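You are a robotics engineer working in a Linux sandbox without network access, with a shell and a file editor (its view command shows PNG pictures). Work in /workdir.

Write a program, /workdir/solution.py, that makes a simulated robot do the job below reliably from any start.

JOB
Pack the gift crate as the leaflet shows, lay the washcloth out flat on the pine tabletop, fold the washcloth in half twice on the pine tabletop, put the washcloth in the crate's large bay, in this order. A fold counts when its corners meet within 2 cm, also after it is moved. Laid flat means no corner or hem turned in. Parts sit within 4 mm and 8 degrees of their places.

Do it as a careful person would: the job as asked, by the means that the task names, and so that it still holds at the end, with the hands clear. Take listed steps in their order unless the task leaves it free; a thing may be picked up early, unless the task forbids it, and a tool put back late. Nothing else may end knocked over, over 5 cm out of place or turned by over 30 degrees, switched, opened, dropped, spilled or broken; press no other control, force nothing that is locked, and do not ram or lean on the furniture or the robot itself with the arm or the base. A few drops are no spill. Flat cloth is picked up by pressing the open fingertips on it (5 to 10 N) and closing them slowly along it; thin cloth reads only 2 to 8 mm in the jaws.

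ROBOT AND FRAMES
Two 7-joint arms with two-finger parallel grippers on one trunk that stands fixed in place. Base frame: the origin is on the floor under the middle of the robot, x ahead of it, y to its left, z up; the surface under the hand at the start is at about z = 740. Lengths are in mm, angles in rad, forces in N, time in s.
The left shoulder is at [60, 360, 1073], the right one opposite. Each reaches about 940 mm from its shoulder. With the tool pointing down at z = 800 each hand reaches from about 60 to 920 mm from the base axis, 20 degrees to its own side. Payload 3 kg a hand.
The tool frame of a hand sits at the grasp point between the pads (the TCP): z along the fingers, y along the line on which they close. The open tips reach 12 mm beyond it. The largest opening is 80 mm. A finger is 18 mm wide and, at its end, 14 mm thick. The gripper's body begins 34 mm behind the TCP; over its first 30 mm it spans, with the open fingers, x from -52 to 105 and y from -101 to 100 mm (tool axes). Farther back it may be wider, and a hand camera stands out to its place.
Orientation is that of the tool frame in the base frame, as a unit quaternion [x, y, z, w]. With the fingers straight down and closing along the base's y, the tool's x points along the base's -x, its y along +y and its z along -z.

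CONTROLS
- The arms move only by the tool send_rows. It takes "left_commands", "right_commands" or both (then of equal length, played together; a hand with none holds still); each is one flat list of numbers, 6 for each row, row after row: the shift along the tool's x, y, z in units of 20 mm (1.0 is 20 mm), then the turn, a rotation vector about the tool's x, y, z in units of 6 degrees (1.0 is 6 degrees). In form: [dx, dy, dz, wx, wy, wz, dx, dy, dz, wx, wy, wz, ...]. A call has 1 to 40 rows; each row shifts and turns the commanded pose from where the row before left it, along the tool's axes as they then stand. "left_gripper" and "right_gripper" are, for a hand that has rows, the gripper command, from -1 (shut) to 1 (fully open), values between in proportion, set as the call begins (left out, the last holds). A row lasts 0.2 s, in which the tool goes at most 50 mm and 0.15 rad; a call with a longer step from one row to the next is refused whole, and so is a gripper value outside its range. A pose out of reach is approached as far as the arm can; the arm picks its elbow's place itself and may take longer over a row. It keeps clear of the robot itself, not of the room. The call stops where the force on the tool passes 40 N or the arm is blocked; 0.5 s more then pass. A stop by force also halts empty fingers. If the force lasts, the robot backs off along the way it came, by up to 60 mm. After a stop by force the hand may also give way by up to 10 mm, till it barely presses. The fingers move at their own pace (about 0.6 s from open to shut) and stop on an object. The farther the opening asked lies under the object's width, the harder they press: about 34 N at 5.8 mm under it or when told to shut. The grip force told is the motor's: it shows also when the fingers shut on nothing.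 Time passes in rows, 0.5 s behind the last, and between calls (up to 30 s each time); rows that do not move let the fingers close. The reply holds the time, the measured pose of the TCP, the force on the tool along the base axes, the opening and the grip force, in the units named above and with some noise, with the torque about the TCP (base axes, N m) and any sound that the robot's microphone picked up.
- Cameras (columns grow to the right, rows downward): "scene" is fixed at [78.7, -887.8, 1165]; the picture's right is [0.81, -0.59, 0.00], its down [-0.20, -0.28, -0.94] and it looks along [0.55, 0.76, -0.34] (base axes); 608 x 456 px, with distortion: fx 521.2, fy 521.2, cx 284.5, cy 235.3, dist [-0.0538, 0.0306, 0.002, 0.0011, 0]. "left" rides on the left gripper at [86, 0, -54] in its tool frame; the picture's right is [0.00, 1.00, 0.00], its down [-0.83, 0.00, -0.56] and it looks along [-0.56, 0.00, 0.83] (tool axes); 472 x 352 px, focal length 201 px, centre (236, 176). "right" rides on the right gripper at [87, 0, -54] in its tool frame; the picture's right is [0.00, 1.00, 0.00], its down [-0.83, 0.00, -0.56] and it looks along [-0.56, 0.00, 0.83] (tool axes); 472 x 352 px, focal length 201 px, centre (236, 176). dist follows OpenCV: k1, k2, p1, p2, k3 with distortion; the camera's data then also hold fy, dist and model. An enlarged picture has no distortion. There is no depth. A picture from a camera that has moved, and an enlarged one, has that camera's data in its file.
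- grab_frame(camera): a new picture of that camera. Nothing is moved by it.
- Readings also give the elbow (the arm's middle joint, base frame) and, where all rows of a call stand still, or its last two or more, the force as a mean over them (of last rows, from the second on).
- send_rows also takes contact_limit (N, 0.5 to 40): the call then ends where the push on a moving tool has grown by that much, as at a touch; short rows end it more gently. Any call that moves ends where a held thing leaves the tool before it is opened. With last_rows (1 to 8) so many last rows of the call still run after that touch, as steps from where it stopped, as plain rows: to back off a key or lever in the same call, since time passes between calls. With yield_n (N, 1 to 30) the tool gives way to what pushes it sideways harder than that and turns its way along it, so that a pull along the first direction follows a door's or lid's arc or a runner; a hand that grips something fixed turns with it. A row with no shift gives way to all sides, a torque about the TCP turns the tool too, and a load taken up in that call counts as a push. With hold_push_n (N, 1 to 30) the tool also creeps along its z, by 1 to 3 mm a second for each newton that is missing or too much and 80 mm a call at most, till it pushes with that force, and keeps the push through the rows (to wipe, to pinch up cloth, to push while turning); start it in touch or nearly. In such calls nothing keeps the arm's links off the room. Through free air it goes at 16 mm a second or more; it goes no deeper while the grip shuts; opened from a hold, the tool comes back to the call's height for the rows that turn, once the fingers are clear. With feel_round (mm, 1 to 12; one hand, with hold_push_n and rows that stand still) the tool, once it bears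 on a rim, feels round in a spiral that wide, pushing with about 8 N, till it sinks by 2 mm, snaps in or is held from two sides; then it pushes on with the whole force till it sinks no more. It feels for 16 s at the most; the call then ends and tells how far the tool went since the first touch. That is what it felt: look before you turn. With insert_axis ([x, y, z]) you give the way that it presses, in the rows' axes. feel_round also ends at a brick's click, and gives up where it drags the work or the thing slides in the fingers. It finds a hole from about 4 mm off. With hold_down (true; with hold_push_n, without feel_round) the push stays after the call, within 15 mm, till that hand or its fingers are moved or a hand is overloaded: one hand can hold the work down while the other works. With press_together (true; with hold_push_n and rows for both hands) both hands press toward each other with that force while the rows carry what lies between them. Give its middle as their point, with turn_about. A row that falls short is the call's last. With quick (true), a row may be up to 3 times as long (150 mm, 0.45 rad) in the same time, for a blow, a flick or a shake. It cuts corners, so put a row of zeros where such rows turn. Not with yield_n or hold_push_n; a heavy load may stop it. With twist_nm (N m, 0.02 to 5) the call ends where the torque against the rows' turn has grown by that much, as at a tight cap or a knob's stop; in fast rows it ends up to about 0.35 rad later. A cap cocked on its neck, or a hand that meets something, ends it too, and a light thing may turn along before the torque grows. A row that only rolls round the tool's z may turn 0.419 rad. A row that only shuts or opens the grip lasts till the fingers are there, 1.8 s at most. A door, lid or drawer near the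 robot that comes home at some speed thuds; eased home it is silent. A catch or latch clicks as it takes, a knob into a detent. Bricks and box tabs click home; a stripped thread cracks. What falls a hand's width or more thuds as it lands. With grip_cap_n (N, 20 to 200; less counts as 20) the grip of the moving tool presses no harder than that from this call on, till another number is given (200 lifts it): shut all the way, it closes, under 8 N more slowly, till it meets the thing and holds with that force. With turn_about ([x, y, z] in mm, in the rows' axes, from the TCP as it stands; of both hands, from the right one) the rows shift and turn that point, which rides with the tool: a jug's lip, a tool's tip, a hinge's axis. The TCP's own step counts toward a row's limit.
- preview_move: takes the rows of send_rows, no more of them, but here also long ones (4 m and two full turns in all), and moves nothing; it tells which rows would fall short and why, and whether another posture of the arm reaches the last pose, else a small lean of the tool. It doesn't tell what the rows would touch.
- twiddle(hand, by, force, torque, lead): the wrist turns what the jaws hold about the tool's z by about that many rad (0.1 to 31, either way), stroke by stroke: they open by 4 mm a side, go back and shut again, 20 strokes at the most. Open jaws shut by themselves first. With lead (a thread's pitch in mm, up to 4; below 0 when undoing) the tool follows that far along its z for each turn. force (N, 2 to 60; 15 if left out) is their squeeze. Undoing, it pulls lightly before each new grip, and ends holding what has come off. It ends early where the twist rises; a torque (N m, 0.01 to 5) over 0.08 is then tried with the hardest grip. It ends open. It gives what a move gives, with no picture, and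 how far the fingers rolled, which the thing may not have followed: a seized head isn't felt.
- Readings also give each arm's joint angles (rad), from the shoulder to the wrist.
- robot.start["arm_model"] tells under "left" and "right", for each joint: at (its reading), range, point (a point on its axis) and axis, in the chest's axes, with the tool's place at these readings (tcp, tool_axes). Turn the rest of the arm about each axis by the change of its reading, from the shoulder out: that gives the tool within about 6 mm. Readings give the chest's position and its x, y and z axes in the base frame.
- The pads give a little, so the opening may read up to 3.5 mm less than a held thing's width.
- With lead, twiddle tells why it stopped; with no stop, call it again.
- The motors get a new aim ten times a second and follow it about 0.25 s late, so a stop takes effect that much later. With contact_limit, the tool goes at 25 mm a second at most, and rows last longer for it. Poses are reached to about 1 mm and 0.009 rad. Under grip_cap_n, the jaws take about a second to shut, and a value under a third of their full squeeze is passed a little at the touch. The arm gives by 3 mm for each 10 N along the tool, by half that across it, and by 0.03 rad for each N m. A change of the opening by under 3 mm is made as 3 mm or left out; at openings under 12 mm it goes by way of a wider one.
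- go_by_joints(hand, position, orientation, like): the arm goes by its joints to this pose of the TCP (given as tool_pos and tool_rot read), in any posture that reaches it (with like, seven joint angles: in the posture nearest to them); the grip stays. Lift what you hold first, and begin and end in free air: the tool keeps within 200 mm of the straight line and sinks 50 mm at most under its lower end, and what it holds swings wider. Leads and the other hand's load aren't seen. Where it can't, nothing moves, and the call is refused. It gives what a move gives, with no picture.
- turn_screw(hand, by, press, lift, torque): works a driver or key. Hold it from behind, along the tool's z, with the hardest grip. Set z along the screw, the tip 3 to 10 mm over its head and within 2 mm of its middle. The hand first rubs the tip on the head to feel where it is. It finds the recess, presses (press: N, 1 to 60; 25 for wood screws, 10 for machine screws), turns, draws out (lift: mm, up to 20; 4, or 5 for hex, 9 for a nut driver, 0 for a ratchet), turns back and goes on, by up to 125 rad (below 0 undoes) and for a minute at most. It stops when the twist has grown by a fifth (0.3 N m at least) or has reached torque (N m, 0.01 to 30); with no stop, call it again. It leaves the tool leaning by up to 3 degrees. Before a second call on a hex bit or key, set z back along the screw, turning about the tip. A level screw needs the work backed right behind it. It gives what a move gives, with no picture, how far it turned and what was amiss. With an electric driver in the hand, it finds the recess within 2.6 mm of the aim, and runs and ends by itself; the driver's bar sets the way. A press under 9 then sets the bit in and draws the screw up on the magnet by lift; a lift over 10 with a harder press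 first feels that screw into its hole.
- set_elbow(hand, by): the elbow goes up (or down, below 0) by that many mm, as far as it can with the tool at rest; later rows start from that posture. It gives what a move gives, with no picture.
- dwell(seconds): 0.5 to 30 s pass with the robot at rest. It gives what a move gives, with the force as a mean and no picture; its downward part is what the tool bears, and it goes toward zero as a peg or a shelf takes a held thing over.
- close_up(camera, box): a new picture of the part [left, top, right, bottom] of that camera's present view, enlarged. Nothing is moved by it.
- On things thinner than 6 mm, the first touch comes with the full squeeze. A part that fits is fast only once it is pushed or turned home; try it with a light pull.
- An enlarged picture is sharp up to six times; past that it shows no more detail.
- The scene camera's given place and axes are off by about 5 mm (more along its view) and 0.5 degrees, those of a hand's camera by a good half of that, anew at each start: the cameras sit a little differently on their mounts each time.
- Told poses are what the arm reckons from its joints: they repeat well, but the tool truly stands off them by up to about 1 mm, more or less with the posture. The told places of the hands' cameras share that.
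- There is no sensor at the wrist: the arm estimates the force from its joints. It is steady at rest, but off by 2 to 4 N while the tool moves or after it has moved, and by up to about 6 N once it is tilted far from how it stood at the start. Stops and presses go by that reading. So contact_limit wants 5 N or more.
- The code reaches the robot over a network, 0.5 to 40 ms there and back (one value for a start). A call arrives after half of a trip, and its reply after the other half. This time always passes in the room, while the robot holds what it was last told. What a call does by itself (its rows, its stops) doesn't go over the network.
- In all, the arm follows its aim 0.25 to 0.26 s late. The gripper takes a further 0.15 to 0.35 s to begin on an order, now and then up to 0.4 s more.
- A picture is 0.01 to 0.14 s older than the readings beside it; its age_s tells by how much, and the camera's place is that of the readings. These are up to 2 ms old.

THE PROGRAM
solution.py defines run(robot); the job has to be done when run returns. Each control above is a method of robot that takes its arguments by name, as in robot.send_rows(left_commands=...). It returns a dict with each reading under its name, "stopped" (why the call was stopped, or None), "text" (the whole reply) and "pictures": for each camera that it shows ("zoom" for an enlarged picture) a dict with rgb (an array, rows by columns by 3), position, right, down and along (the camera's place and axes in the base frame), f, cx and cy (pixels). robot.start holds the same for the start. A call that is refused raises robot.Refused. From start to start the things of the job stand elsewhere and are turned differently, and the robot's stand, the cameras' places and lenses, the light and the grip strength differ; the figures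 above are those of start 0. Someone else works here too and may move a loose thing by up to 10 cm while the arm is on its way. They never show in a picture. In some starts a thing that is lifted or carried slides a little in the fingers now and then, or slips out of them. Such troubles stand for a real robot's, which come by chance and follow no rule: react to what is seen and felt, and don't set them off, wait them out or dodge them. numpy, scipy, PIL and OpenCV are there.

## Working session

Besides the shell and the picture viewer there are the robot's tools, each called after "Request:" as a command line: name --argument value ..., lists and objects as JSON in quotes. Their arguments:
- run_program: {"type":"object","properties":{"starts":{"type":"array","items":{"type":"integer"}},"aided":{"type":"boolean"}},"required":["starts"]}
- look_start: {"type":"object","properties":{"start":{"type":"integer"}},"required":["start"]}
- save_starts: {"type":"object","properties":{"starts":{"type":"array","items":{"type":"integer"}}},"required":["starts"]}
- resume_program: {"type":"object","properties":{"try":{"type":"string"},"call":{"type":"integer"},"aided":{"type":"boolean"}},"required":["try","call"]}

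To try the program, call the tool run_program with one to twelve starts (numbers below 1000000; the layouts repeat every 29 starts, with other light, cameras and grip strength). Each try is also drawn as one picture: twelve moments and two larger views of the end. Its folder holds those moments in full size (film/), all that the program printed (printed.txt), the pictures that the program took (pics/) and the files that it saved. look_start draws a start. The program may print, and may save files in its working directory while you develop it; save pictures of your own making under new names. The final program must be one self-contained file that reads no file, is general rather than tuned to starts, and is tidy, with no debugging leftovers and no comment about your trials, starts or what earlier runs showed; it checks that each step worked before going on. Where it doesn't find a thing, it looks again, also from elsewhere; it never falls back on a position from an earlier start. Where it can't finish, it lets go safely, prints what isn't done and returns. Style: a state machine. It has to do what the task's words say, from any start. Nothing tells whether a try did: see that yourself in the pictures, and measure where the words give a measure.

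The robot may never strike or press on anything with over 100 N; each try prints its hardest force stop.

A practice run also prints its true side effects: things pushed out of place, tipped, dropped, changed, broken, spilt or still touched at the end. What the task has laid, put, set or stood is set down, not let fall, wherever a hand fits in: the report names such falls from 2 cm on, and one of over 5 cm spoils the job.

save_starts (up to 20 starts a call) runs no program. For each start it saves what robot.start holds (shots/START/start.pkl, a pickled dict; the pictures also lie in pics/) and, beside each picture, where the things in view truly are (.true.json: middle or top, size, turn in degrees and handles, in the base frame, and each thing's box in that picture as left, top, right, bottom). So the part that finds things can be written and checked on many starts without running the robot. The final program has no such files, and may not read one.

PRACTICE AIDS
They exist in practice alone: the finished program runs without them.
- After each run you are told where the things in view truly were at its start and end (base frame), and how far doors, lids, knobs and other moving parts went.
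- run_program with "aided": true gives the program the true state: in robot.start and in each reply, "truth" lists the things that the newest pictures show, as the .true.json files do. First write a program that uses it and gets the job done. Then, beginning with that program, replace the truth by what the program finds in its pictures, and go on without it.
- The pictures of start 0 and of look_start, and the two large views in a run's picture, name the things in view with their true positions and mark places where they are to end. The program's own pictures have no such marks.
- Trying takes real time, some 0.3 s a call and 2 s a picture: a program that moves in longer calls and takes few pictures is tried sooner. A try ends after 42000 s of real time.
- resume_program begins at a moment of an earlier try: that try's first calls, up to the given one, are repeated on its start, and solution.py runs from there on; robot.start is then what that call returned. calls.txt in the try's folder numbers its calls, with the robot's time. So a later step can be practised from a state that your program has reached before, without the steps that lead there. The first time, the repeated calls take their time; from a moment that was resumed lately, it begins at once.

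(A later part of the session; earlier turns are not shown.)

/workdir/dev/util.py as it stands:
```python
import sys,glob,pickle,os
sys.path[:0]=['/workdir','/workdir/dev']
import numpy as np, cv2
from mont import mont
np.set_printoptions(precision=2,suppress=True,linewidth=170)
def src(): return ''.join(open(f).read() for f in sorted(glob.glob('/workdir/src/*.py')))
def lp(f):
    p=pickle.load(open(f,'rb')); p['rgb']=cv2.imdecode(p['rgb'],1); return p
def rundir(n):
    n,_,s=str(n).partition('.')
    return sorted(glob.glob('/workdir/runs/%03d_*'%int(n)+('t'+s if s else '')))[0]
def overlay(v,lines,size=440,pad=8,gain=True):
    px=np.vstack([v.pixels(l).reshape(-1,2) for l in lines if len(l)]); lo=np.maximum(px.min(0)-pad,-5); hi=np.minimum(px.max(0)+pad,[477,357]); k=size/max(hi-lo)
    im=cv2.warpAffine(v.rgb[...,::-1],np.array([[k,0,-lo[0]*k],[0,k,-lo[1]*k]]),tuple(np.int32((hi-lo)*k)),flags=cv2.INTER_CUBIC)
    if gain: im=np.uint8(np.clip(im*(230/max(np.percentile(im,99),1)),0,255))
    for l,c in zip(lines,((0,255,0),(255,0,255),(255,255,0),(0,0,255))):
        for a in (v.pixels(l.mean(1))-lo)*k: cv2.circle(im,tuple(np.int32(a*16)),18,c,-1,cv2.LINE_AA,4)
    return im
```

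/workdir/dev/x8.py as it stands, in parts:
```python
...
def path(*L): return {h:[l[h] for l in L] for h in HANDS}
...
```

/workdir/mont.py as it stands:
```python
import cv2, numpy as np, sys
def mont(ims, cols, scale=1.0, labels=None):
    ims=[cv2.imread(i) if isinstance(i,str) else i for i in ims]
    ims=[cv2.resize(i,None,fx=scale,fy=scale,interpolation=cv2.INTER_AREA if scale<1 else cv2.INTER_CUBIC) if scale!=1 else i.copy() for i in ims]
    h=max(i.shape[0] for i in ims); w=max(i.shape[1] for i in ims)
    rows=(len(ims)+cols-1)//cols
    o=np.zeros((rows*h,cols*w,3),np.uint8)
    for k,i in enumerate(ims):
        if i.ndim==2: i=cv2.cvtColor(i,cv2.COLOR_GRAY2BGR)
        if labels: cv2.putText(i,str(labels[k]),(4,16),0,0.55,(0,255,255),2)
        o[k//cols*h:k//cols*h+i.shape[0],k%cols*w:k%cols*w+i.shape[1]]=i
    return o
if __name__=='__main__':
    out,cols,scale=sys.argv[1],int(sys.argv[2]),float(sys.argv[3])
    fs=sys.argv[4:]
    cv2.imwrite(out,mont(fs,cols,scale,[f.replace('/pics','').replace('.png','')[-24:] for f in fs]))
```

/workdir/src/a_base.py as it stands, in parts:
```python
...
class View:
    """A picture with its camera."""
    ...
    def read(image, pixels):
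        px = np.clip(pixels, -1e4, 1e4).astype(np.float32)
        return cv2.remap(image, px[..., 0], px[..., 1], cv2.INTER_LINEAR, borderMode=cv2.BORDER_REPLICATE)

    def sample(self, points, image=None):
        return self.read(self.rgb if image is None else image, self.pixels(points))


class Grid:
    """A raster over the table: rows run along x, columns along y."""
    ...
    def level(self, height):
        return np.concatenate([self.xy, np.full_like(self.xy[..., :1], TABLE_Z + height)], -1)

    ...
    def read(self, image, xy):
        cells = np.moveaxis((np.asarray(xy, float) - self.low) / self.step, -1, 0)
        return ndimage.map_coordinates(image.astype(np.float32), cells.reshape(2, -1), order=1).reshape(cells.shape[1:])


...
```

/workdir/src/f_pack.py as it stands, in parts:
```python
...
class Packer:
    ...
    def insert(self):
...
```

Request:
run_program --starts '[58,59,61,70,76,77,85,60,63,73,75,79]' --aided true

```text
start 58: the program ran to its end; ended at 441 s after 274 calls; force stops 0; side effects: none; picture: runs/013_start58/film.png
truly, at the start (base frame, mm): crate divider middle [552.0, -238.0, 771.0], turned -4.0 degrees; bubble bath bottle middle [559.0, -401.0, 782.0], turned -49.0 degrees; lip balm middle [371.0, -346.0, 769.0], turned 141.0 degrees; guest soap middle [638.0, -341.0, 760.0], turned -145.0 degrees; gift ball middle [451.0, -398.0, 765.0], turned 143.0 degrees; gift ball middle [539.0, -325.0, 765.0], turned 0.0 degrees; gift ball middle [400.0, -239.0, 765.0], turned -77.0 degrees; washcloth middle [616.0, 261.0, 759.0], its own corners [[591.0, 371.0, 743.0], [555.0, 265.0, 743.0], [688.0, 100.0, 743.0], [717.0, 313.0, 744.0]], 35% lying open; pine tabletop top [648.0, -10.0, 740.0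], turned -90.0 degrees; crate's large bay top [492.0, -75.0, 745.0], turned -90.0 degrees; divider rest middle [552.0, -238.0, 749.0], turned -94.0 degrees; pine gift crate middle [556.0, -75.0, 760.0], turned -90.0 degrees; leaflet middle [832.0, -200.0, 873.0], turned -90.0 degrees
truly, at the end (base frame, mm): crate divider middle [588.0, -74.0, 772.0], turned -90.0 degrees; bubble bath bottle middle [683.0, -8.0, 806.0], turned -49.0 degrees; lip balm middle [685.0, -58.0, 793.0], turned 141.0 degrees; guest soap middle [683.0, -125.0, 784.0], turned 90.0 degrees; gift ball middle [625.0, -9.0, 789.0], turned 180.0 degrees; gift ball middle [624.0, -75.0, 786.0], turned -26.0 degrees; gift ball middle [625.0, -137.0, 789.0], turned -80.0 degrees; washcloth middle [495.0, -86.0, 764.0], its own corners [[415.0, -16.0, 762.0], [436.0, -20.0, 751.0], [441.0, -22.0, 759.0], [435.0, -11.0, 763.0]], 26% lying open; crate's large bay top [492.0, -74.0, 745.0], turned -90.0 degrees; pine gift crate middle [556.0, -74.0, 760.0], turned -90.0 degrees; divider rest middle [553.0, -236.0, 749.0], turned -94.0 degrees; leaflet middle [832.0, -200.0, 873.0], turned -90.0 degrees
truly, parts that move: light switch rocker turns from -7 (shut) to 7 (open) degrees: 7 at the start, 7 to 7 on the way, 7 at the end
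,-26.4,782.5] y-44.6 l[-0.4,0.2] F[-0.2,0.5,3.1] g55.8 
        cloth [[415,-16,762],[436,-20,751],[441,-22,759],[435,-11,763]] 0.26 789.0 
  #272 t440.5 L[11] [531.8,-73.3,960.4] y0.2 l[-20.0,0.1] F[-0.8,0.5,0.4] g55.8 
  #273 grab_frame {'camera': 'left'}
  #274 close_up {'camera': 'scene', 'box': [157, 236, 274, 324]}
BAY [[-56, 55, 11], [-50, 53, 19], [-76, 59, 22], [-56, 64, 23]] 0.26 789.0

start 59: the program ran to its end; ended at 237 s after 139 calls; force stops 0; side effects: none; picture: runs/013_start59/film.png
truly, at the start (base frame, mm): crate divider middle [414.0, -280.0, 771.0], turned -5.0 degrees; bubble bath bottle middle [516.0, -386.0, 782.0], turned 3.0 degrees; lip balm middle [576.0, -344.0, 769.0], turned 27.0 degrees; guest soap middle [610.0, -295.0, 760.0], turned -12.0 degrees; gift ball middle [362.0, -450.0, 765.0], turned -147.0 degrees; gift ball middle [578.0, -425.0, 765.0], turned -75.0 degrees; gift ball middle [360.0, -369.0, 765.0], turned -42.0 degrees; washcloth middle [561.0, 172.0, 758.0], its own corners [[558.0, 283.0, 743.0], [501.0, 186.0, 743.0], [591.0, 1.0, 743.0], [675.0, 207.0, 744.0]], 37% lying open; pine tabletop top [598.0, -60.0, 740.0], turned -90.0 degrees; crate's large bay top [442.0, -125.0, 745.0], turned -90.0 degrees; divider rest middle [414.0, -280.0, 749.0], turned -95.0 degrees; leaflet middle [782.0, -250.0, 873.0], turned -90.0 degrees; pine gift crate middle [506.0, -125.0, 760.0], turned -90.0 degrees; light switch rocker middle [884.0, -430.0, 1193.0], turned to 7.0 degrees (shut -7.0, open 7.0)
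truly, at the end (base frame, mm): crate divider middle [544.0, -119.0, 789.0], turned -90.0 degrees; bubble bath bottle middle [516.0, -386.0, 782.0], turned 3.0 degrees; lip balm middle [576.0, -344.0, 769.0], turned 27.0 degrees; guest soap middle [610.0, -295.0, 760.0], turned -12.0 degrees; gift ball middle [362.0, -450.0, 765.0], turned -147.0 degrees; gift ball middle [578.0, -425.0, 765.0], turned -75.0 degrees; gift ball middle [360.0, -369.0, 765.0], turned -42.0 degrees; washcloth middle [444.0, -131.0, 761.0], its own corners [[361.0, -63.0, 753.0], [384.0, -68.0, 749.0], [391.0, -64.0, 755.0], [376.0, -58.0, 755.0]], 27% lying open; pine tabletop top [598.0, -60.0, 740.0], turned -90.0 degrees; crate's large bay top [442.0, -125.0, 745.0], turned -90.0 degrees; pine gift crate middle [506.0, -125.0, 760.0], turned -90.0 degrees; divider rest middle [414.0, -279.0, 749.0], turned -94.0 degrees; leaflet middle [782.0, -250.0, 873.0], turned -90.0 degrees
truly, parts that move: light switch rocker turns from -7 (shut) to 7 (open) degrees: 7 at the start, 7 to 7 on the way, 7 at the end
],[384,-68,749],[394,-64,761],[382,-56,759]] 0.26 787.0 
  #137 t237.1 L[11] [481.9,-124.8,959.8] y0.1 l[-20.1,0.1] F[1.5,0.5,1.1] g56.3 
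        cloth [[361,-63,753],[384,-68,749],[391,-64,755],[376,-58,755]] 0.27 788.0 
  #138 grab_frame {'camera': 'left'}
  #139 close_up {'camera': 'scene', 'box': [177, 226, 293, 313]}
BAY [[-58, 57, 9], [-50, 61, 15], [-80, 62, 13], [-66, 67, 15]] 0.27 788.0

start 61: the program ran to its end; ended at 337 s after 202 calls; force stops 0; side effects: none; picture: runs/013_start61/film.png
truly, at the start (base frame, mm): crate divider middle [529.0, -230.0, 771.0], turned -7.0 degrees; bubble bath bottle middle [530.0, -342.0, 782.0], turned -22.0 degrees; lip balm middle [393.0, -315.0, 769.0], turned -159.0 degrees; guest soap middle [633.0, -303.0, 760.0], turned -127.0 degrees; gift ball middle [382.0, -388.0, 765.0], turned -43.0 degrees; gift ball middle [607.0, -390.0, 765.0], turned 98.0 degrees; gift ball middle [460.0, -297.0, 765.0], turned -177.0 degrees; washcloth middle [538.0, 279.0, 758.0], its own corners [[522.0, 374.0, 743.0], [474.0, 275.0, 743.0], [621.0, 120.0, 743.0], [629.0, 342.0, 744.0]], 37% lying open; pine tabletop top [648.0, -10.0, 740.0], turned -90.0 degrees; crate's large bay top [492.0, -75.0, 745.0], turned -90.0 degrees; divider rest middle [529.0, -230.0, 749.0], turned -97.0 degrees; pine gift crate middle [556.0, -75.0, 760.0], turned -90.0 degrees; leaflet middle [832.0, -200.0, 873.0], turned -90.0 degrees; light switch rocker middle [934.0, -380.0, 1193.0], turned to 7.0 degrees (shut -7.0, open 7.0)
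truly, at the end (base frame, mm): crate divider middle [588.0, -75.0, 772.0], turned 90.0 degrees; bubble bath bottle middle [684.0, -10.0, 806.0], turned -22.0 degrees; lip balm middle [683.0, -59.0, 793.0], turned -158.0 degrees; guest soap middle [683.0, -127.0, 784.0], turned -90.0 degrees; gift ball middle [625.0, -12.0, 789.0], turned 78.0 degrees; gift ball middle [623.0, -75.0, 789.0], turned 98.0 degrees; gift ball middle [625.0, -139.0, 789.0], turned -132.0 degrees; washcloth middle [501.0, -95.0, 767.0], its own corners [[571.0, -31.0, 754.0], [410.0, -19.0, 765.0], [418.0, -25.0, 753.0], [432.0, -31.0, 754.0]], 25% lying open; crate's large bay top [491.0, -75.0, 745.0], turned -90.0 degrees; pine gift crate middle [556.0, -75.0, 760.0], turned -90.0 degrees; divider rest middle [529.0, -230.0, 749.0], turned -97.0 degrees; leaflet middle [832.0, -200.0, 873.0], turned -90.0 degrees
truly, parts that move: light switch rocker turns from -7 (shut) to 7 (open) degrees: 7 at the start, 7 to 7 on the way, 7 at the end
,[412,-18,767],[419,-24,756],[434,-30,755]] 0.25 805.0 
  #200 t337.3 L[14] [531.9,-74.8,960.3] y-0.0 l[-20.0,0.0] F[-1.3,0.2,1.3] g55.5 
        cloth [[571,-31,754],[410,-19,765],[418,-25,753],[432,-31,754]] 0.25 805.0 
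  #201 grab_frame {'camera': 'left'}
  #202 close_up {'camera': 'scene', 'box': [196, 211, 306, 294]}
BAY [[80, 44, 14], [-60, 44, 14], [-74, 50, 13], [-82, 56, 25]] 0.25 805.0

start 70: the program ran to its end; ended at 178 s after 119 calls; force stops 0; side effects: none; picture: runs/013_start70/film.png
truly, at the start (base frame, mm): crate divider middle [568.0, -225.0, 771.0], turned -1.0 degrees; bubble bath bottle middle [624.0, -306.0, 782.0], turned 64.0 degrees; lip balm middle [700.0, -259.0, 769.0], turned 155.0 degrees; guest soap middle [643.0, -392.0, 760.0], turned -131.0 degrees; gift ball middle [394.0, -367.0, 765.0], turned -89.0 degrees; gift ball middle [505.0, -313.0, 765.0], turned -57.0 degrees; gift ball middle [410.0, -291.0, 765.0], turned -54.0 degrees; washcloth middle [515.0, 276.0, 759.0], its own corners [[533.0, 366.0, 743.0], [453.0, 290.0, 743.0], [540.0, 103.0, 743.0], [623.0, 308.0, 745.0]], 36% lying open; pine tabletop top [648.0, -10.0, 740.0], turned -90.0 degrees; crate's large bay top [492.0, -75.0, 745.0], turned -90.0 degrees; divider rest middle [568.0, -225.0, 749.0], turned -91.0 degrees; pine gift crate middle [556.0, -75.0, 760.0], turned -90.0 degrees; leaflet middle [832.0, -200.0, 873.0], turned -90.0 degrees
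truly, at the end (base frame, mm): crate divider middle [588.0, -73.0, 772.0], turned -90.0 degrees; bubble bath bottle middle [684.0, -6.0, 806.0], turned 63.0 degrees; lip balm middle [685.0, -56.0, 793.0], turned 154.0 degrees; guest soap middle [684.0, -123.0, 784.0], turned -90.0 degrees; gift ball middle [441.0, -316.0, 762.0], turned -75.0 degrees; gift ball middle [624.0, -72.0, 789.0], turned -57.0 degrees; gift ball middle [624.0, -135.0, 789.0], turned -10.0 degrees; washcloth middle [515.0, 276.0, 759.0], its own corners [[533.0, 366.0, 743.0], [453.0, 290.0, 743.0], [540.0, 103.0, 743.0], [623.0, 308.0, 745.0]], 36% lying open; pine tabletop top [648.0, -10.0, 740.0], turned -90.0 degrees; crate's large bay top [492.0, -72.0, 745.0], turned -90.0 degrees; divider rest middle [569.0, -223.0, 749.0], turned -91.0 degrees; pine gift crate middle [556.0, -72.0, 760.0], turned -90.0 degrees; leaflet middle [832.0, -200.0, 873.0], turned -90.0 degrees
truly, parts that move: light switch rocker turns from -7 (shut) to 7 (open) degrees: 7 at the start, 7 to 7 on the way, 7 at the end
 shoulder); short by 8.0 mm and 0.07 rad)
TROUBLE the right hand was stopped on its way: out of reach
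  #119 t177.8 R[20] [500.8,-206.3,887.5] y191.2 l[10.0,3.6] F[-0.5,-0.5,-1.4] g80.1  TXT right hand out of reach,approached as far as the arm can: row 2 (row 2: joint 5,6 at its end (1 is at the shoulder); short by 14.0 mm and 0.14 rad)
TROUBLE the right hand was stopped on its way: out of reach

start 76: the program ran to its end; ended at 227 s after 137 calls; force stops 0; side effects: none; picture: runs/013_start76/film.png
truly, at the start (base frame, mm): crate divider middle [550.0, -233.0, 771.0], turned 3.0 degrees; bubble bath bottle middle [541.0, -388.0, 782.0], turned -124.0 degrees; lip balm middle [548.0, -289.0, 769.0], turned 47.0 degrees; guest soap middle [626.0, -349.0, 760.0], turned -175.0 degrees; gift ball middle [404.0, -381.0, 765.0], turned 165.0 degrees; gift ball middle [648.0, -421.0, 765.0], turned 108.0 degrees; gift ball middle [402.0, -274.0, 765.0], turned -47.0 degrees; washcloth middle [590.0, 250.0, 759.0], its own corners [[563.0, 345.0, 743.0], [525.0, 239.0, 743.0], [696.0, 108.0, 743.0], [680.0, 326.0, 744.0]], 39% lying open; pine tabletop top [648.0, -10.0, 740.0], turned -90.0 degrees; crate's large bay top [492.0, -75.0, 745.0], turned -90.0 degrees; divider rest middle [550.0, -233.0, 749.0], turned -87.0 degrees; pine gift crate middle [556.0, -75.0, 760.0], turned -90.0 degrees; leaflet middle [832.0, -200.0, 873.0], turned -90.0 degrees
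truly, at the end (base frame, mm): crate divider middle [589.0, -75.0, 772.0], turned 90.0 degrees; bubble bath bottle middle [541.0, -388.0, 782.0], turned -124.0 degrees; lip balm middle [548.0, -289.0, 769.0], turned 47.0 degrees; guest soap middle [626.0, -349.0, 760.0], turned -175.0 degrees; gift ball middle [404.0, -381.0, 765.0], turned 165.0 degrees; gift ball middle [648.0, -421.0, 765.0], turned 108.0 degrees; gift ball middle [402.0, -274.0, 765.0], turned -47.0 degrees; washcloth middle [494.0, -78.0, 766.0], its own corners [[429.0, -6.0, 764.0], [442.0, -25.0, 749.0], [445.0, -4.0, 776.0], [439.0, 0.0, 780.0]], 23% lying open; pine tabletop top [648.0, -10.0, 740.0], turned -90.0 degrees; pine gift crate middle [556.0, -75.0, 760.0], turned -90.0 degrees; divider rest middle [550.0, -231.0, 749.0], turned -87.0 degrees; leaflet middle [832.0, -200.0, 873.0], turned -90.0 degrees
truly, parts that move: light switch rocker turns from -7 (shut) to 7 (open) degrees: 7 at the start, 7 to 7 on the way, 7 at the end
776],[442,-26,749],[440,-10,777],[435,-5,785]] 0.23 801.0 
  #135 t227.2 L[11] [531.7,-74.9,959.5] y-0.1 l[-20.5,-0.1] F[0.4,1.1,-0.2] g56.2 
        cloth [[429,-6,764],[442,-25,749],[445,-4,776],[439,0,780]] 0.23 798.0 
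  #136 grab_frame {'camera': 'left'}
  #137 close_up {'camera': 'scene', 'box': [231, 194, 373, 301]}
BAY [[-50, 50, 9], [-46, 71, 36], [-62, 69, 24], [-52, 75, 40]] 0.23 798.0

start 77: the program ran to its end; ended at 237 s after 137 calls; force stops 1, the hardest at 40 N; side effects: none; picture: runs/013_start77/film.png
truly, at the start (base frame, mm): crate divider middle [555.0, -279.0, 771.0], turned 2.0 degrees; bubble bath bottle middle [670.0, -378.0, 782.0], turned -34.0 degrees; lip balm middle [590.0, -462.0, 769.0], turned -118.0 degrees; guest soap middle [591.0, -394.0, 760.0], turned -118.0 degrees; gift ball middle [406.0, -326.0, 765.0], turned -111.0 degrees; gift ball middle [513.0, -360.0, 765.0], turned -90.0 degrees; gift ball middle [427.0, -423.0, 765.0], turned 38.0 degrees; washcloth middle [569.0, 198.0, 759.0], its own corners [[593.0, 291.0, 743.0], [508.0, 222.0, 743.0], [576.0, 22.0, 743.0], [677.0, 213.0, 743.0]], 37% lying open; pine tabletop top [648.0, -60.0, 740.0], turned -90.0 degrees; crate's large bay top [492.0, -125.0, 745.0], turned -90.0 degrees; divider rest middle [555.0, -279.0, 749.0], turned -88.0 degrees; pine gift crate middle [556.0, -125.0, 760.0], turned -90.0 degrees; leaflet middle [832.0, -250.0, 873.0], turned -90.0 degrees
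truly, at the end (base frame, mm): crate divider middle [589.0, -125.0, 772.0], turned 90.0 degrees; bubble bath bottle middle [670.0, -378.0, 782.0], turned -34.0 degrees; lip balm middle [590.0, -462.0, 769.0], turned -118.0 degrees; guest soap middle [591.0, -394.0, 760.0], turned -118.0 degrees; gift ball middle [406.0, -326.0, 765.0], turned -111.0 degrees; gift ball middle [513.0, -360.0, 765.0], turned -90.0 degrees; gift ball middle [427.0, -423.0, 765.0], turned 38.0 degrees; washcloth middle [497.0, -127.0, 765.0], its own corners [[419.0, -66.0, 749.0], [459.0, -61.0, 749.0], [450.0, -58.0, 753.0], [434.0, -54.0, 754.0]], 25% lying open; pine tabletop top [648.0, -60.0, 740.0], turned -90.0 degrees; crate's large bay top [492.0, -125.0, 745.0], turned -90.0 degrees; pine gift crate middle [557.0, -125.0, 760.0], turned -90.0 degrees; divider rest middle [555.0, -277.0, 749.0], turned -88.0 degrees; leaflet middle [832.0, -250.0, 873.0], turned -90.0 degrees
truly, parts that move: light switch rocker turns from -7 (shut) to 7 (open) degrees: 7 at the start, 7 to 7 on the way, 7 at the end
4]] 0.24 800.0 
  #135 t237.3 L[11] [531.2,-125.4,960.2] y-0.0 l[-19.9,0.3] F[-0.5,0.1,0.2] g56.2  TXT stops so far: 1,the hardest at 40 N
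        cloth [[419,-66,749],[459,-61,749],[450,-58,753],[434,-54,754]] 0.25 791.0 
  #136 grab_frame {'camera': 'left'}
  #137 close_up {'camera': 'scene', 'box': [166, 212, 292, 307]}
BAY [[-32, 64, 9], [-42, 67, 13], [-72, 59, 9], [-58, 71, 14]] 0.25 791.0

start 85: the program ran to its end; ended at 343 s after 216 calls; force stops 0; side effects: none; picture: runs/013_start85/film.png
truly, at the start (base frame, mm): crate divider middle [502.0, -273.0, 771.0], turned 4.0 degrees; bubble bath bottle middle [610.0, -360.0, 782.0], turned 179.0 degrees; lip balm middle [704.0, -447.0, 769.0], turned -43.0 degrees; guest soap middle [661.0, -308.0, 760.0], turned 17.0 degrees; gift ball middle [462.0, -361.0, 765.0], turned -88.0 degrees; gift ball middle [394.0, -448.0, 765.0], turned -77.0 degrees; gift ball middle [496.0, -441.0, 765.0], turned -67.0 degrees; washcloth middle [567.0, 202.0, 758.0], its own corners [[545.0, 289.0, 743.0], [504.0, 194.0, 743.0], [666.0, 56.0, 743.0], [658.0, 274.0, 744.0]], 36% lying open; pine tabletop top [648.0, -60.0, 740.0], turned -90.0 degrees; crate's large bay top [492.0, -125.0, 745.0], turned -90.0 degrees; divider rest middle [502.0, -273.0, 749.0], turned -86.0 degrees; pine gift crate middle [556.0, -125.0, 760.0], turned -90.0 degrees; leaflet middle [832.0, -250.0, 873.0], turned -90.0 degrees
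truly, at the end (base frame, mm): crate divider middle [589.0, -125.0, 772.0], turned 90.0 degrees; bubble bath bottle middle [685.0, -58.0, 806.0], turned 179.0 degrees; lip balm middle [685.0, -109.0, 793.0], turned -44.0 degrees; guest soap middle [684.0, -176.0, 784.0], turned -90.0 degrees; gift ball middle [624.0, -61.0, 789.0], turned -89.0 degrees; gift ball middle [624.0, -126.0, 789.0], turned -77.0 degrees; gift ball middle [625.0, -189.0, 790.0], turned -67.0 degrees; washcloth middle [495.0, -129.0, 763.0], its own corners [[411.0, -77.0, 750.0], [446.0, -71.0, 753.0], [444.0, -56.0, 751.0], [430.0, -56.0, 750.0]], 28% lying open; pine tabletop top [648.0, -60.0, 740.0], turned -90.0 degrees; crate's large bay top [492.0, -125.0, 745.0], turned -90.0 degrees; pine gift crate middle [557.0, -125.0, 760.0], turned -90.0 degrees; divider rest middle [502.0, -271.0, 749.0], turned -86.0 degrees; leaflet middle [832.0, -250.0, 873.0], turned -90.0 degrees
[446,-73,755],[444,-57,752],[429,-57,753]] 0.28 792.0 
  #214 t342.5 L[14] [531.6,-124.6,960.4] y0.0 l[-20.1,0.0] F[-0.6,0.3,1.7] g55.8 
        cloth [[411,-77,750],[446,-71,753],[444,-56,751],[430,-56,750]] 0.28 791.0 
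  #215 grab_frame {'camera': 'left'}
  #216 close_up {'camera': 'scene', 'box': [223, 179, 340, 266]}
BAY [[-80, 48, 10], [-46, 54, 13], [-48, 69, 11], [-62, 69, 10]] 0.28 791.0

start 60: the program ran to its end; ended at 243 s after 139 calls; force stops 0; side effects: none; picture: runs/013_start60/film.png
truly, at the start (base frame, mm): crate divider middle [647.0, -170.0, 771.0], turned 1.0 degrees; bubble bath bottle middle [792.0, -260.0, 782.0], turned 146.0 degrees; lip balm middle [718.0, -333.0, 769.0], turned 89.0 degrees; guest soap middle [708.0, -268.0, 760.0], turned 25.0 degrees; gift ball middle [493.0, -235.0, 765.0], turned -117.0 degrees; gift ball middle [582.0, -364.0, 765.0], turned -78.0 degrees; gift ball middle [509.0, -315.0, 765.0], turned 4.0 degrees; washcloth middle [646.0, 304.0, 759.0], its own corners [[634.0, 399.0, 743.0], [580.0, 305.0, 743.0], [721.0, 145.0, 743.0], [745.0, 359.0, 746.0]], 37% lying open; pine tabletop top [748.0, 40.0, 740.0], turned -90.0 degrees; crate's large bay top [592.0, -25.0, 745.0], turned -90.0 degrees; divider rest middle [647.0, -170.0, 749.0], turned -89.0 degrees; pine gift crate middle [656.0, -25.0, 760.0], turned -90.0 degrees; leaflet middle [932.0, -150.0, 873.0], turned -90.0 degrees
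truly, at the end (base frame, mm): crate divider middle [678.0, -28.0, 772.0], turned 66.0 degrees; bubble bath bottle middle [792.0, -260.0, 782.0], turned 146.0 degrees; lip balm middle [718.0, -333.0, 769.0], turned 89.0 degrees; guest soap middle [708.0, -268.0, 760.0], turned 25.0 degrees; gift ball middle [493.0, -235.0, 765.0], turned -117.0 degrees; gift ball middle [582.0, -364.0, 765.0], turned -78.0 degrees; gift ball middle [509.0, -315.0, 765.0], turned 4.0 degrees; washcloth middle [587.0, -20.0, 763.0], its own corners [[531.0, 49.0, 749.0], [512.0, 44.0, 763.0], [508.0, 43.0, 757.0], [513.0, 42.0, 749.0]], 26% lying open; pine tabletop top [748.0, 40.0, 740.0], turned -90.0 degrees; crate's large bay top [591.0, -27.0, 745.0], turned -90.0 degrees; pine gift crate middle [655.0, -26.0, 760.0], turned -90.0 degrees; divider rest middle [647.0, -170.0, 749.0], turned -89.0 degrees; leaflet middle [932.0, -150.0, 873.0], turned -90.0 degrees
,47,749],[520,46,770],[519,47,763],[526,46,750]] 0.25 795.0 
  #137 t242.9 L[14] [631.5,-25.7,959.7] y0.5 l[-19.8,0.1] F[1.3,-0.5,-0.8] g56.2 
        cloth [[531,49,749],[512,44,763],[508,43,757],[513,42,749]] 0.26 788.0 
  #138 grab_frame {'camera': 'left'}
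  #139 close_up {'camera': 'scene', 'box': [221, 175, 358, 278]}
BAY [[-60, 74, 9], [-78, 67, 9], [-84, 68, 17], [-80, 69, 23]] 0.26 788.0

start 63: the program ran to its end; ended at 254 s after 139 calls; force stops 1, the hardest at 89 N; side effects: none; picture: runs/013_start63/film.png
truly, at the start (base frame, mm): crate divider middle [604.0, -137.0, 771.0], turned -4.0 degrees; bubble bath bottle middle [544.0, -300.0, 782.0], turned 22.0 degrees; lip balm middle [567.0, -235.0, 769.0], turned -47.0 degrees; guest soap middle [625.0, -233.0, 760.0], turned -128.0 degrees; gift ball middle [450.0, -268.0, 765.0], turned 36.0 degrees; gift ball middle [732.0, -239.0, 765.0], turned 100.0 degrees; gift ball middle [444.0, -143.0, 765.0], turned 90.0 degrees; washcloth middle [587.0, 372.0, 759.0], its own corners [[574.0, 469.0, 744.0], [524.0, 377.0, 743.0], [639.0, 209.0, 743.0], [686.0, 431.0, 747.0]], 36% lying open; pine tabletop top [698.0, 90.0, 740.0], turned -90.0 degrees; crate's large bay top [542.0, 25.0, 745.0], turned -90.0 degrees; divider rest middle [604.0, -137.0, 749.0], turned -94.0 degrees; pine gift crate middle [606.0, 25.0, 760.0], turned -90.0 degrees; leaflet middle [882.0, -100.0, 873.0], turned -90.0 degrees
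truly, at the end (base frame, mm): crate divider middle [637.0, 19.0, 772.0], turned -89.0 degrees; bubble bath bottle middle [544.0, -300.0, 782.0], turned 22.0 degrees; lip balm middle [567.0, -235.0, 769.0], turned -47.0 degrees; guest soap middle [625.0, -233.0, 760.0], turned -128.0 degrees; gift ball middle [450.0, -268.0, 765.0], turned 36.0 degrees; gift ball middle [732.0, -239.0, 765.0], turned 100.0 degrees; gift ball middle [444.0, -143.0, 765.0], turned 90.0 degrees; washcloth middle [545.0, 17.0, 763.0], its own corners [[472.0, 84.0, 749.0], [505.0, 91.0, 749.0], [488.0, 86.0, 749.0], [489.0, 93.0, 753.0]], 26% lying open; pine tabletop top [698.0, 90.0, 740.0], turned -90.0 degrees; crate's large bay top [540.0, 17.0, 745.0], turned -89.0 degrees; pine gift crate middle [605.0, 18.0, 760.0], turned -89.0 degrees; divider rest middle [604.0, -136.0, 749.0], turned -93.0 degrees; leaflet middle [882.0, -100.0, 873.0], turned -90.0 degrees
92,759]] 0.26 791.0 
  #137 t253.9 L[11] [581.8,24.7,959.5] y0.1 l[-20.2,-0.0] F[-1.9,-0.1,-1.5] g56.0  TXT stops so far: 1,the hardest at 89 N
        cloth [[472,84,749],[505,91,749],[488,86,749],[489,93,753]] 0.26 788.0 
  #138 grab_frame {'camera': 'left'}
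  #139 close_up {'camera': 'scene', 'box': [226, 172, 362, 273]}
BAY [[-36, 66, 9], [-54, 61, 9], [-52, 68, 13], [-70, 59, 9]] 0.26 788.0

start 73: the program ran to its end; ended at 267 s after 156 calls; force stops 0; side effects: face cloth is still touched; picture: runs/013_start73/film.png
truly, at the start (base frame, mm): crate divider middle [701.0, -72.0, 771.0], turned -6.0 degrees; bubble bath bottle middle [739.0, -204.0, 782.0], turned 50.0 degrees; lip balm middle [652.0, -136.0, 769.0], turned -178.0 degrees; guest soap middle [831.0, -220.0, 760.0], turned 45.0 degrees; gift ball middle [540.0, -236.0, 765.0], turned -83.0 degrees; gift ball middle [660.0, -220.0, 765.0], turned -6.0 degrees; gift ball middle [823.0, -139.0, 765.0], turned -85.0 degrees; washcloth middle [686.0, 403.0, 759.0], its own corners [[700.0, 491.0, 743.0], [626.0, 417.0, 743.0], [715.0, 228.0, 743.0], [791.0, 433.0, 744.0]], 37% lying open; pine tabletop top [798.0, 140.0, 740.0], turned -90.0 degrees; crate's large bay top [641.0, 75.0, 745.0], turned -90.0 degrees; divider rest middle [701.0, -72.0, 749.0], turned -96.0 degrees
truly, at the end (base frame, mm): crate divider middle [739.0, 74.0, 772.0], turned 90.0 degrees; bubble bath bottle middle [739.0, -204.0, 782.0], turned 50.0 degrees; lip balm middle [652.0, -136.0, 769.0], turned -178.0 degrees; guest soap middle [831.0, -220.0, 760.0], turned 45.0 degrees; gift ball middle [540.0, -236.0, 765.0], turned -83.0 degrees; gift ball middle [660.0, -220.0, 765.0], turned -6.0 degrees; gift ball middle [823.0, -139.0, 765.0], turned -85.0 degrees; washcloth middle [668.0, 78.0, 809.0], its own corners [[639.0, 124.0, 964.0], [603.0, 72.0, 749.0], [590.0, 141.0, 749.0], [580.0, 166.0, 778.0]], 19% lying open; crate's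 large bay top [642.0, 75.0, 745.0], turned -90.0 degrees; pine gift crate middle [706.0, 75.0, 760.0], turned -90.0 degrees; divider rest middle [701.0, -71.0, 749.0], turned -96.0 degrees; leaflet middle [982.0, -50.0, 873.0], turned -90.0 degrees
truly, parts that move: light switch rocker turns from -7 (shut) to 7 (open) degrees: 7 at the start, 7 to 7 on the way, 7 at the end
751],[604,71,749],[587,137,749],[585,148,749]] 0.25 796.0 
  #154 t267.4 L[14] [680.6,76.0,960.7] y0.2 l[-20.0,-0.0] F[-1.9,0.2,-2.0] g56.0 
        cloth [[639,124,964],[603,72,749],[590,140,749],[579,166,779]] 0.2 971.0 
  #155 grab_frame {'camera': 'left'}
  #156 close_up {'camera': 'scene', 'box': [151, 226, 284, 326]}
BAY [[-38, -3, 9], [-52, 66, 9], [-2, 49, 224], [-62, 91, 38]] 0.19 971.0

start 75: the program ran to its end; ended at 220 s after 124 calls; force stops 0; side effects: none; picture: runs/013_start75/film.png
truly, at the start (base frame, mm): crate divider middle [648.0, -135.0, 771.0], turned 0.0 degrees; bubble bath bottle middle [492.0, -120.0, 782.0], turned 166.0 degrees; lip balm middle [469.0, -240.0, 769.0], turned -8.0 degrees; guest soap middle [775.0, -225.0, 760.0], turned -158.0 degrees; gift ball middle [534.0, -292.0, 765.0], turned -165.0 degrees; gift ball middle [688.0, -262.0, 765.0], turned 90.0 degrees; gift ball middle [579.0, -207.0, 765.0], turned -136.0 degrees; washcloth middle [667.0, 382.0, 758.0], its own corners [[654.0, 479.0, 743.0], [603.0, 389.0, 743.0], [716.0, 218.0, 743.0], [765.0, 442.0, 745.0]], 37% lying open; pine tabletop top [748.0, 90.0, 740.0], turned -90.0 degrees; crate's large bay top [591.0, 25.0, 745.0], turned -90.0 degrees; divider rest middle [648.0, -135.0, 749.0], turned -90.0 degrees; pine gift crate middle [656.0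, 25.0, 760.0], turned -90.0 degrees
truly, at the end (base frame, mm): crate divider middle [687.0, 11.0, 790.0], turned 90.0 degrees; bubble bath bottle middle [492.0, -120.0, 782.0], turned 166.0 degrees; lip balm middle [469.0, -240.0, 769.0], turned -8.0 degrees; guest soap middle [775.0, -225.0, 760.0], turned -158.0 degrees; gift ball middle [534.0, -292.0, 765.0], turned -165.0 degrees; gift ball middle [688.0, -262.0, 765.0], turned 90.0 degrees; gift ball middle [579.0, -207.0, 765.0], turned -136.0 degrees; washcloth middle [583.0, 318.0, 753.0], its own corners [[500.0, 390.0, 743.0], [516.0, 368.0, 743.0], [553.0, 413.0, 743.0], [580.0, 428.0, 743.0]], 31% lying open; crate's large bay top [591.0, 23.0, 745.0], turned -90.0 degrees; divider rest middle [648.0, -140.0, 749.0], turned -85.0 degrees; pine gift crate middle [655.0, 23.0, 760.0], turned -90.0 degrees
0 l[-0.2,20.0] F[-0.4,1.1,-0.9] g69.8 
  #122 t219.9 L[6] [649.2,321.3,1059.9] y-0.2 l[-14.3,-0.1] F[0.2,1.5,0.8] g79.7 
  #123 close_up {'camera': 'left', 'box': [104, 2, 372, 251]}
SURVEY [[-248,300,3],[-232,278,3],[-195,323,3],[-168,338,3]] 0.31 780.0
  #124 close_up {'camera': 'scene', 'box': [98, 241, 245, 352]}
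FOLD2 [[-37, -10, 3], [-21, -32, 3], [16, 13, 3], [43, 28, 3]]
TROUBLE bad fold

start 79: the program ran to its end; ended at 128 s after 84 calls; force stops 0; side effects: face cloth is still touched; picture: runs/013_start79/film.png
truly, at the start (base frame, mm): crate divider middle [698.0, -174.0, 771.0], turned 3.0 degrees; bubble bath bottle middle [743.0, -251.0, 782.0], turned 89.0 degrees; lip balm middle [683.0, -351.0, 769.0], turned 87.0 degrees; guest soap middle [749.0, -327.0, 760.0], turned -20.0 degrees; gift ball middle [586.0, -357.0, 765.0], turned 97.0 degrees; gift ball middle [542.0, -185.0, 765.0], turned -24.0 degrees; gift ball middle [642.0, -277.0, 765.0], turned 36.0 degrees; washcloth middle [645.0, 293.0, 761.0], its own corners [[677.0, 383.0, 743.0], [592.0, 316.0, 743.0], [641.0, 119.0, 747.0], [761.0, 308.0, 744.0]], 33% lying open; pine tabletop top [798.0, 40.0, 740.0], turned -90.0 degrees; crate's large bay top [642.0, -25.0, 745.0], turned -90.0 degrees; divider rest middle [698.0, -174.0, 749.0], turned -87.0 degrees; pine gift crate middle [706.0, -25.0, 760.0], turned -90.0 degrees
truly, at the end (base frame, mm): crate divider middle [738.0, -24.0, 772.0], turned 90.0 degrees; bubble bath bottle middle [743.0, -251.0, 782.0], turned 89.0 degrees; lip balm middle [683.0, -351.0, 769.0], turned 87.0 degrees; guest soap middle [641.0, -25.0, 766.0], turned 0.0 degrees; gift ball middle [586.0, -357.0, 765.0], turned 97.0 degrees; gift ball middle [542.0, -185.0, 765.0], turned -24.0 degrees; gift ball middle [642.0, -277.0, 765.0], turned 36.0 degrees; washcloth middle [638.0, 278.0, 759.0], its own corners [[683.0, 375.0, 743.0], [592.0, 317.0, 743.0], [559.0, 114.0, 743.0], [751.0, 269.0, 749.0]], 34% lying open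; pine tabletop top [798.0, 40.0, 740.0], turned -90.0 degrees; crate's large bay top [641.0, -25.0, 745.0], turned -90.0 degrees; pine gift crate middle [706.0, -25.0, 760.0], turned -90.0 degrees; divider rest middle [698.0, -171.0, 749.0], turned -88.0 degrees; leaflet middle [972.0, 40.0, 531.0], turned -90.0 degrees
truly, parts that move: light switch rocker turns from -7 (shut) to 7 (open) degrees: 7 at the start, 7 to 7 on the way, 7 at the end
5.5] y-178.7 l[-0.0,0.2] F[-0.8,0.5,4.8] g7.7 hold_push_n=5
        cloth [[683,375,743],[592,317,743],[559,114,743],[751,269,749]] 0.34 795.0 
PINCH [7.7]
  #84 t128.3 R[18] [553.3,151.3,890.6] y61.8 l[0.1,-0.4] F[-1.6,1.0,-0.4] g63.6  TXT right hand out of reach,approached as far as the arm can: row 14 (row 14: the arm would meet the other arm; short by 4.0 mm and 0.0 rad)
TROUBLE out of reach
```

```bash
cd /workdir; cat > dev/sum.sh <<'E'
#!/bin/bash
# usage: sum.sh run regex width
for d in runs/$1_*; do echo -n "${d#*start}: "; grep -E "$2" $d/printed.txt | sed 's/np.float64//g; s/SURVEY \[\[.*\]\]/S/; s/, /,/g; s/\.0\b//g; s/  */ /g' | cut -c1-${3:-100} | tr '\n' ';'; echo; done
E
chmod +x dev/sum.sh; dev/sum.sh 013 "^(DEPTH|TROUBLE)" 70 | sed 's/DEPTH //g; s/(0,0) //g; s/TROUBLE/!/g' | cut -c1-420; echo; dev/sum.sh 013 "^(VAR|SURVEY|PINCH|FOLD|BACK)" | sed 's/PINCH/P/g'
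```

```text
58: divider 6.1;! the right hand was stopped on its way: stopped in row 1 (right;! the right hand was stopped on its way: stopped in row 5 (right;soap 5.8;soap 34;soap 22.8;lip balm 23.8;bottle 24;! the right hand was stopped on its way: stopped in row 4 (right;blue ball 30.2;blue ball 30.1;blue ball [1.1 0. ] 31.1;blue ball [-1.1 0. ] 28.4;green ball 24;pink ball 33.5;pink ball 43.6;pink ball [1.1 0. ] 47.1;pink bal
59: ! the divider has been moved;divider 37.8;divider 22.1;divider [1.1 0. ] 22.4;divider [-1.1 0. ] 22.1;divider [0. 1.1] 22.1;divider [-0. -1.1] 21.9;! the divider does not go in;! the divider is not to be seen;! the divider is not to be seen;
60: divider 33.1;divider 31;divider [1.1 0. ] 28.2;divider [-1.1 0. ] 24;divider [0. 1.1] 23.8;divider [-0. -1.1] 23.4;! the divider does not go in;! the divider is not to be seen;! the divider is not to be seen;! the divider is not to be seen;
61: ! the divider has been moved;divider 5.8;soap 24.1;lip balm 23.9;bottle 24.2;blue ball 24;green ball 24;pink ball 24.1;
63: divider 37.7;divider 6.4;! the soap is no longer where it was;! the soap is no longer where it was;! the soap is no longer where it was;! the soap is no longer where it was;
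70: divider 31.8;divider 6;soap 24;lip balm 23.1;bottle 24.1;blue ball 24.3;green ball 24.1;! the right hand was stopped on its way: out of reach;! the right hand was stopped on its way: out of reach;! the right hand was stopped on its way: out of reach;
73: divider 6.1;! the soap has been moved;! the soap has been moved;! the soap has been moved;! the soap has been moved;
75: divider 21.6;divider 21.5;divider [1.1 0. ] 21.5;divider [-1.1 0. ] 21.5;divider [0. 1.1] 21.5;divider [-0. -1.1] 21.3;! the divider does not go in;! the divider is not to be seen;! the divider is not to be seen;! the divider is not to be seen;! bad fold;
76: divider 6.3;! the soap has been moved;! the soap has been moved;! the soap has been moved;! the soap has been moved;
77: divider 6;! the soap has been moved;! the soap has been moved;! the soap has been moved;! the soap has been moved;
79: divider 5.8;soap 6;! the soap has been moved;! the soap is not to be seen;! the soap is not to be seen;! the soap is not to be seen;! out of reach;
85: divider 6.1;! the soap is no longer where it was;soap 6.1;soap 23.1;lip balm 23.6;bottle 24.2;blue ball 23.8;green ball 26.8;pink ball 23.9;

58: VAR (45,(70,0,'y'),(28,0));S 0.35 798;P [6.8];S 0.41 790;P [3.7];P [6.8];S 0.95 764;S 1 749;P [4.7,8.4];S 0.5 786;FOLD1 [-8. 5. 6.] [-11. 0. 4.];P [6.5];S 0.48 790;P [8.4];S 0.28 778;FOLD2 [[-11,-26,3],[14,2,3],[-11,10,6],[9,14,6]];P [9];
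59: VAR (45,(70,20,'y'),(24,0));S 0.37 793;S 0.45 792;P [4.1];P [3.1];S 0.95 747;S 1 747;P [4.1,4.1];S 0.48 782;FOLD1 [-12. 0. 4.] [-11. -2. 3.];P [8.5];S 0.28 785;FOLD2 [[4,-17,3],[13,2,3],[-16,2,4],[0,13,5]];P [8.8];
60: VAR (60,(85,20,'x'),(24,25));S 0.37 796;S 0.44 792;P [3.6];P [4];S 0.99 755;S 0.99 751;BACK 20;S 1 751;P [4,4];S 0.49 785;FOLD1 [-3. 5. 5.] [-4. 0. 6.];P [9.4];S 0.28 775;FOLD2 [[20,14,3],[-6,-2,6],[-12,-6,14],[-2,-6,19]];P [10.1];
61: VAR (60,(70,0,'x'),(28,25));S 0.37 793;S 0.44 790;P [3.7];P [5.9];S 0.98 747;S 1 747;P [4.1,4.1];S 0.5 776;FOLD1 [-8. 2. 5.] [-9. -1. 4.];P [8.5];S 0.28 776;FOLD2 [[28,21,3],[0,-5,3],[-11,-9,6],[-18,-8,11]];P [7.8];
63: VAR (45,(85,0,'edge'),(32,0));S 0.36 794;S 0.43 787;P [3.2];P [3.6];S 1 751;S 1 750;P [4,5.6];S 0.48 794;FOLD1 [-4. 8. 4.] [-2. 0. 6.];P [9.2];S 0.27 772;FOLD2 [[4,-12,3],[4,2,7],[2,7,12],[-10,2,19]];P [28.8];
70: VAR (60,(70,20,'x'),(24,25));
73: VAR (45,(70,20,'edge'),(32,25));S 0.37 795;P [4.8];S 0.35 794;P [7.6];P [4.8];S 0.85 749;S 1 751;BACK 90;S 0.78 747;P [4.4,4.8];S 0.5 772;FOLD1 [-5. 6. 7.] [-1. 2. 6.];P [10];S 0.29 773;FOLD2 [[8,-2,3],[10,8,8],[-19,-16,10],[1,10,14]];P [12.2];
75: VAR (60,(85,20,'y'),(28,0));S 0.37 794;S 0.46 785;P [6.1];P [6.1];S 0.97 748;S 1 751;BACK 10;S 1 749;P [4.2,4.2];S 0.46 778;FOLD1 [-4. 4. 6.] [-5. 1. 5.];P [7];S 0.31 780;FOLD2 [[-37,-10,3],[-21,-32,3],[16,13,3],[43,28,3]];
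76: VAR (30,(70,0,'edge'),(28,0));S 0.39 797;S 0.43 792;P [7.2];P [5.5];S 0.97 751;S 1 749;P [4.4,4.4];S 0.51 773;FOLD1 [-12. 2. 4.] [-7. -3. 4.];P [8.6];S 0.28 774;FOLD2 [[4,-7,3],[12,2,7],[-16,-1,10],[1,7,13]];P [11];
77: VAR (30,(70,20,'edge'),(24,0));S 0.37 796;S 0.43 786;P [7];P [3];S 0.95 751;S 0.97 746;P [4.1,7.3];S 0.49 776;FOLD1 [-8. 3. 5.] [-8. -2. 4.];P [8.1];S 0.28 774;FOLD2 [[8,-6,3],[11,3,7],[-17,-3,12],[-1,7,14]];P [9.7];
79: VAR (45,(70,0,'x'),(28,25));S 0.33 800;S 0.33 799;P [7.7];
85: VAR (45,(85,0,'y'),(28,25));S 0.36 793;P [4.3];S 0.36 791;P [4.1];P [4.3];S 0.97 748;S 0.99 748;P [4,4.1];S 0.48 783;FOLD1 [-7. 3. 5.] [-7. -1. 4.];P [7.2];S 0.29 778;FOLD2 [[-20,-5,3],[-4,-25,3],[16,11,3],[6,19,4]];P [8.8];
```

```bash
cd /workdir
grep -B3 -A1 "STOP" runs/013_start63/printed.txt | grep -v contact_limit | tail -8 | cut -c1-260;  grep -B2 "STOP" runs/013_start77/printed.txt | grep -v contact_limit | grep -B2 STOP | cut -c1-260; python3 - <<'E'
import sys; sys.path.insert(0,'dev')
from util import *
exec(src())
import re
ims=[];lab=[]
def top(p,c,r,step):
    v=View(p); G=Grid(c-r,c+r,step); return v.sample(G.level(8))[...,::-1]
def g(im): return np.uint8(255*(np.clip(im/np.percentile(im,99.5),0,1))**.7)
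for s in (58,59,61,63,76,85):
    L=open(f'runs/013_start{s}/printed.txt').read().split('\n')
    def before(key,cam):
        i=[i for i,l in enumerate(L) if l.startswith(key)][0]
        return [int(re.search(r'#(\d+)',l).group(1)) for l in L[:i] if "'camera': '%s'"%cam in l]
    P=lambda n: lp(f'runs/013_start{s}/c{n:03d}.pkl')
    cen=lambda p: np.array([t for t in p['truth'] if t['name']=='washcloth'][0]['centre'][:2])
    p=P(before('FOLD1','left')[-1]); ims.append(g(top(p,cen(p),np.array([127,170]),1.1)))
    for n in before('FOLD2','scene')[-3::2]: ims.append(cv2.resize(g(P(n)['rgb'][...,::-1]),(310,231)))
    p=P(before('FOLD2','left')[-1]); ims.append(g(top(p,cen(p),np.array([104,139]),.9)))
    p=P(before('BAY','left')[-1]); ims.append(g(top(p,cen(p),np.array([104,139]),.9)))
    lab+=[str(s)]*5
cv2.imwrite('tmp/a.png',mont([cv2.resize(i,(310,231)) for i in ims],5,1,lab))
E
```

```text
        ~ crate divider [639, 26, 818] y-90 t1
        ~ crate divider [639, 26, 772] y-90 t0
--
        cloth [[456,435,755],[472,423,743],[474,437,747],[472,442,752]] 0.27 772.0 
  #128 t237.5 L[4] [482.9,421.3,756.0] y-43.9 l[0.0,0.0] F[-0.5,1.4,1.3] g79.6 hold_push_n=6
        cloth [[454,434,749],[472,423,743],[474,437,747],[472,442,752]] 0.27 773.0 
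  #129 t239.5 L[1] [482.9,421.1,752.2] y-43.9 l[0.0,0.0] F[-1.0,1.2,1.0] g28.8 hold_push_n=6 STOP stopped in row 1 (left hand): the force on the tool passed its limit at 89 N (the readings are from after the stop); the commanded pose is now the measured one TX
        cloth [[465,436,750],[482,426,743],[473,430,746],[474,436,759]] 0.25 775.0 
  #126 t220.9 L[4] [493.8,282.7,754.7] y-53.1 l[-0.1,-0.1] F[-0.1,-0.2,2.1] g79.9 hold_push_n=6
        cloth [[467,293,745],[492,290,743],[495,299,747],[483,303,752]] 0.28 775.0 
  #127 t223.0 L[1] [493.6,284.3,752.3] y-53.1 l[-0.1,0.1] F[0.6,1.4,0.3] g9.7 hold_push_n=6 STOP stopped in row 1 (left hand): the force on the tool passed its limit at 40 N (the readings are from after the stop); the commanded pose is now the measured one TXT
```

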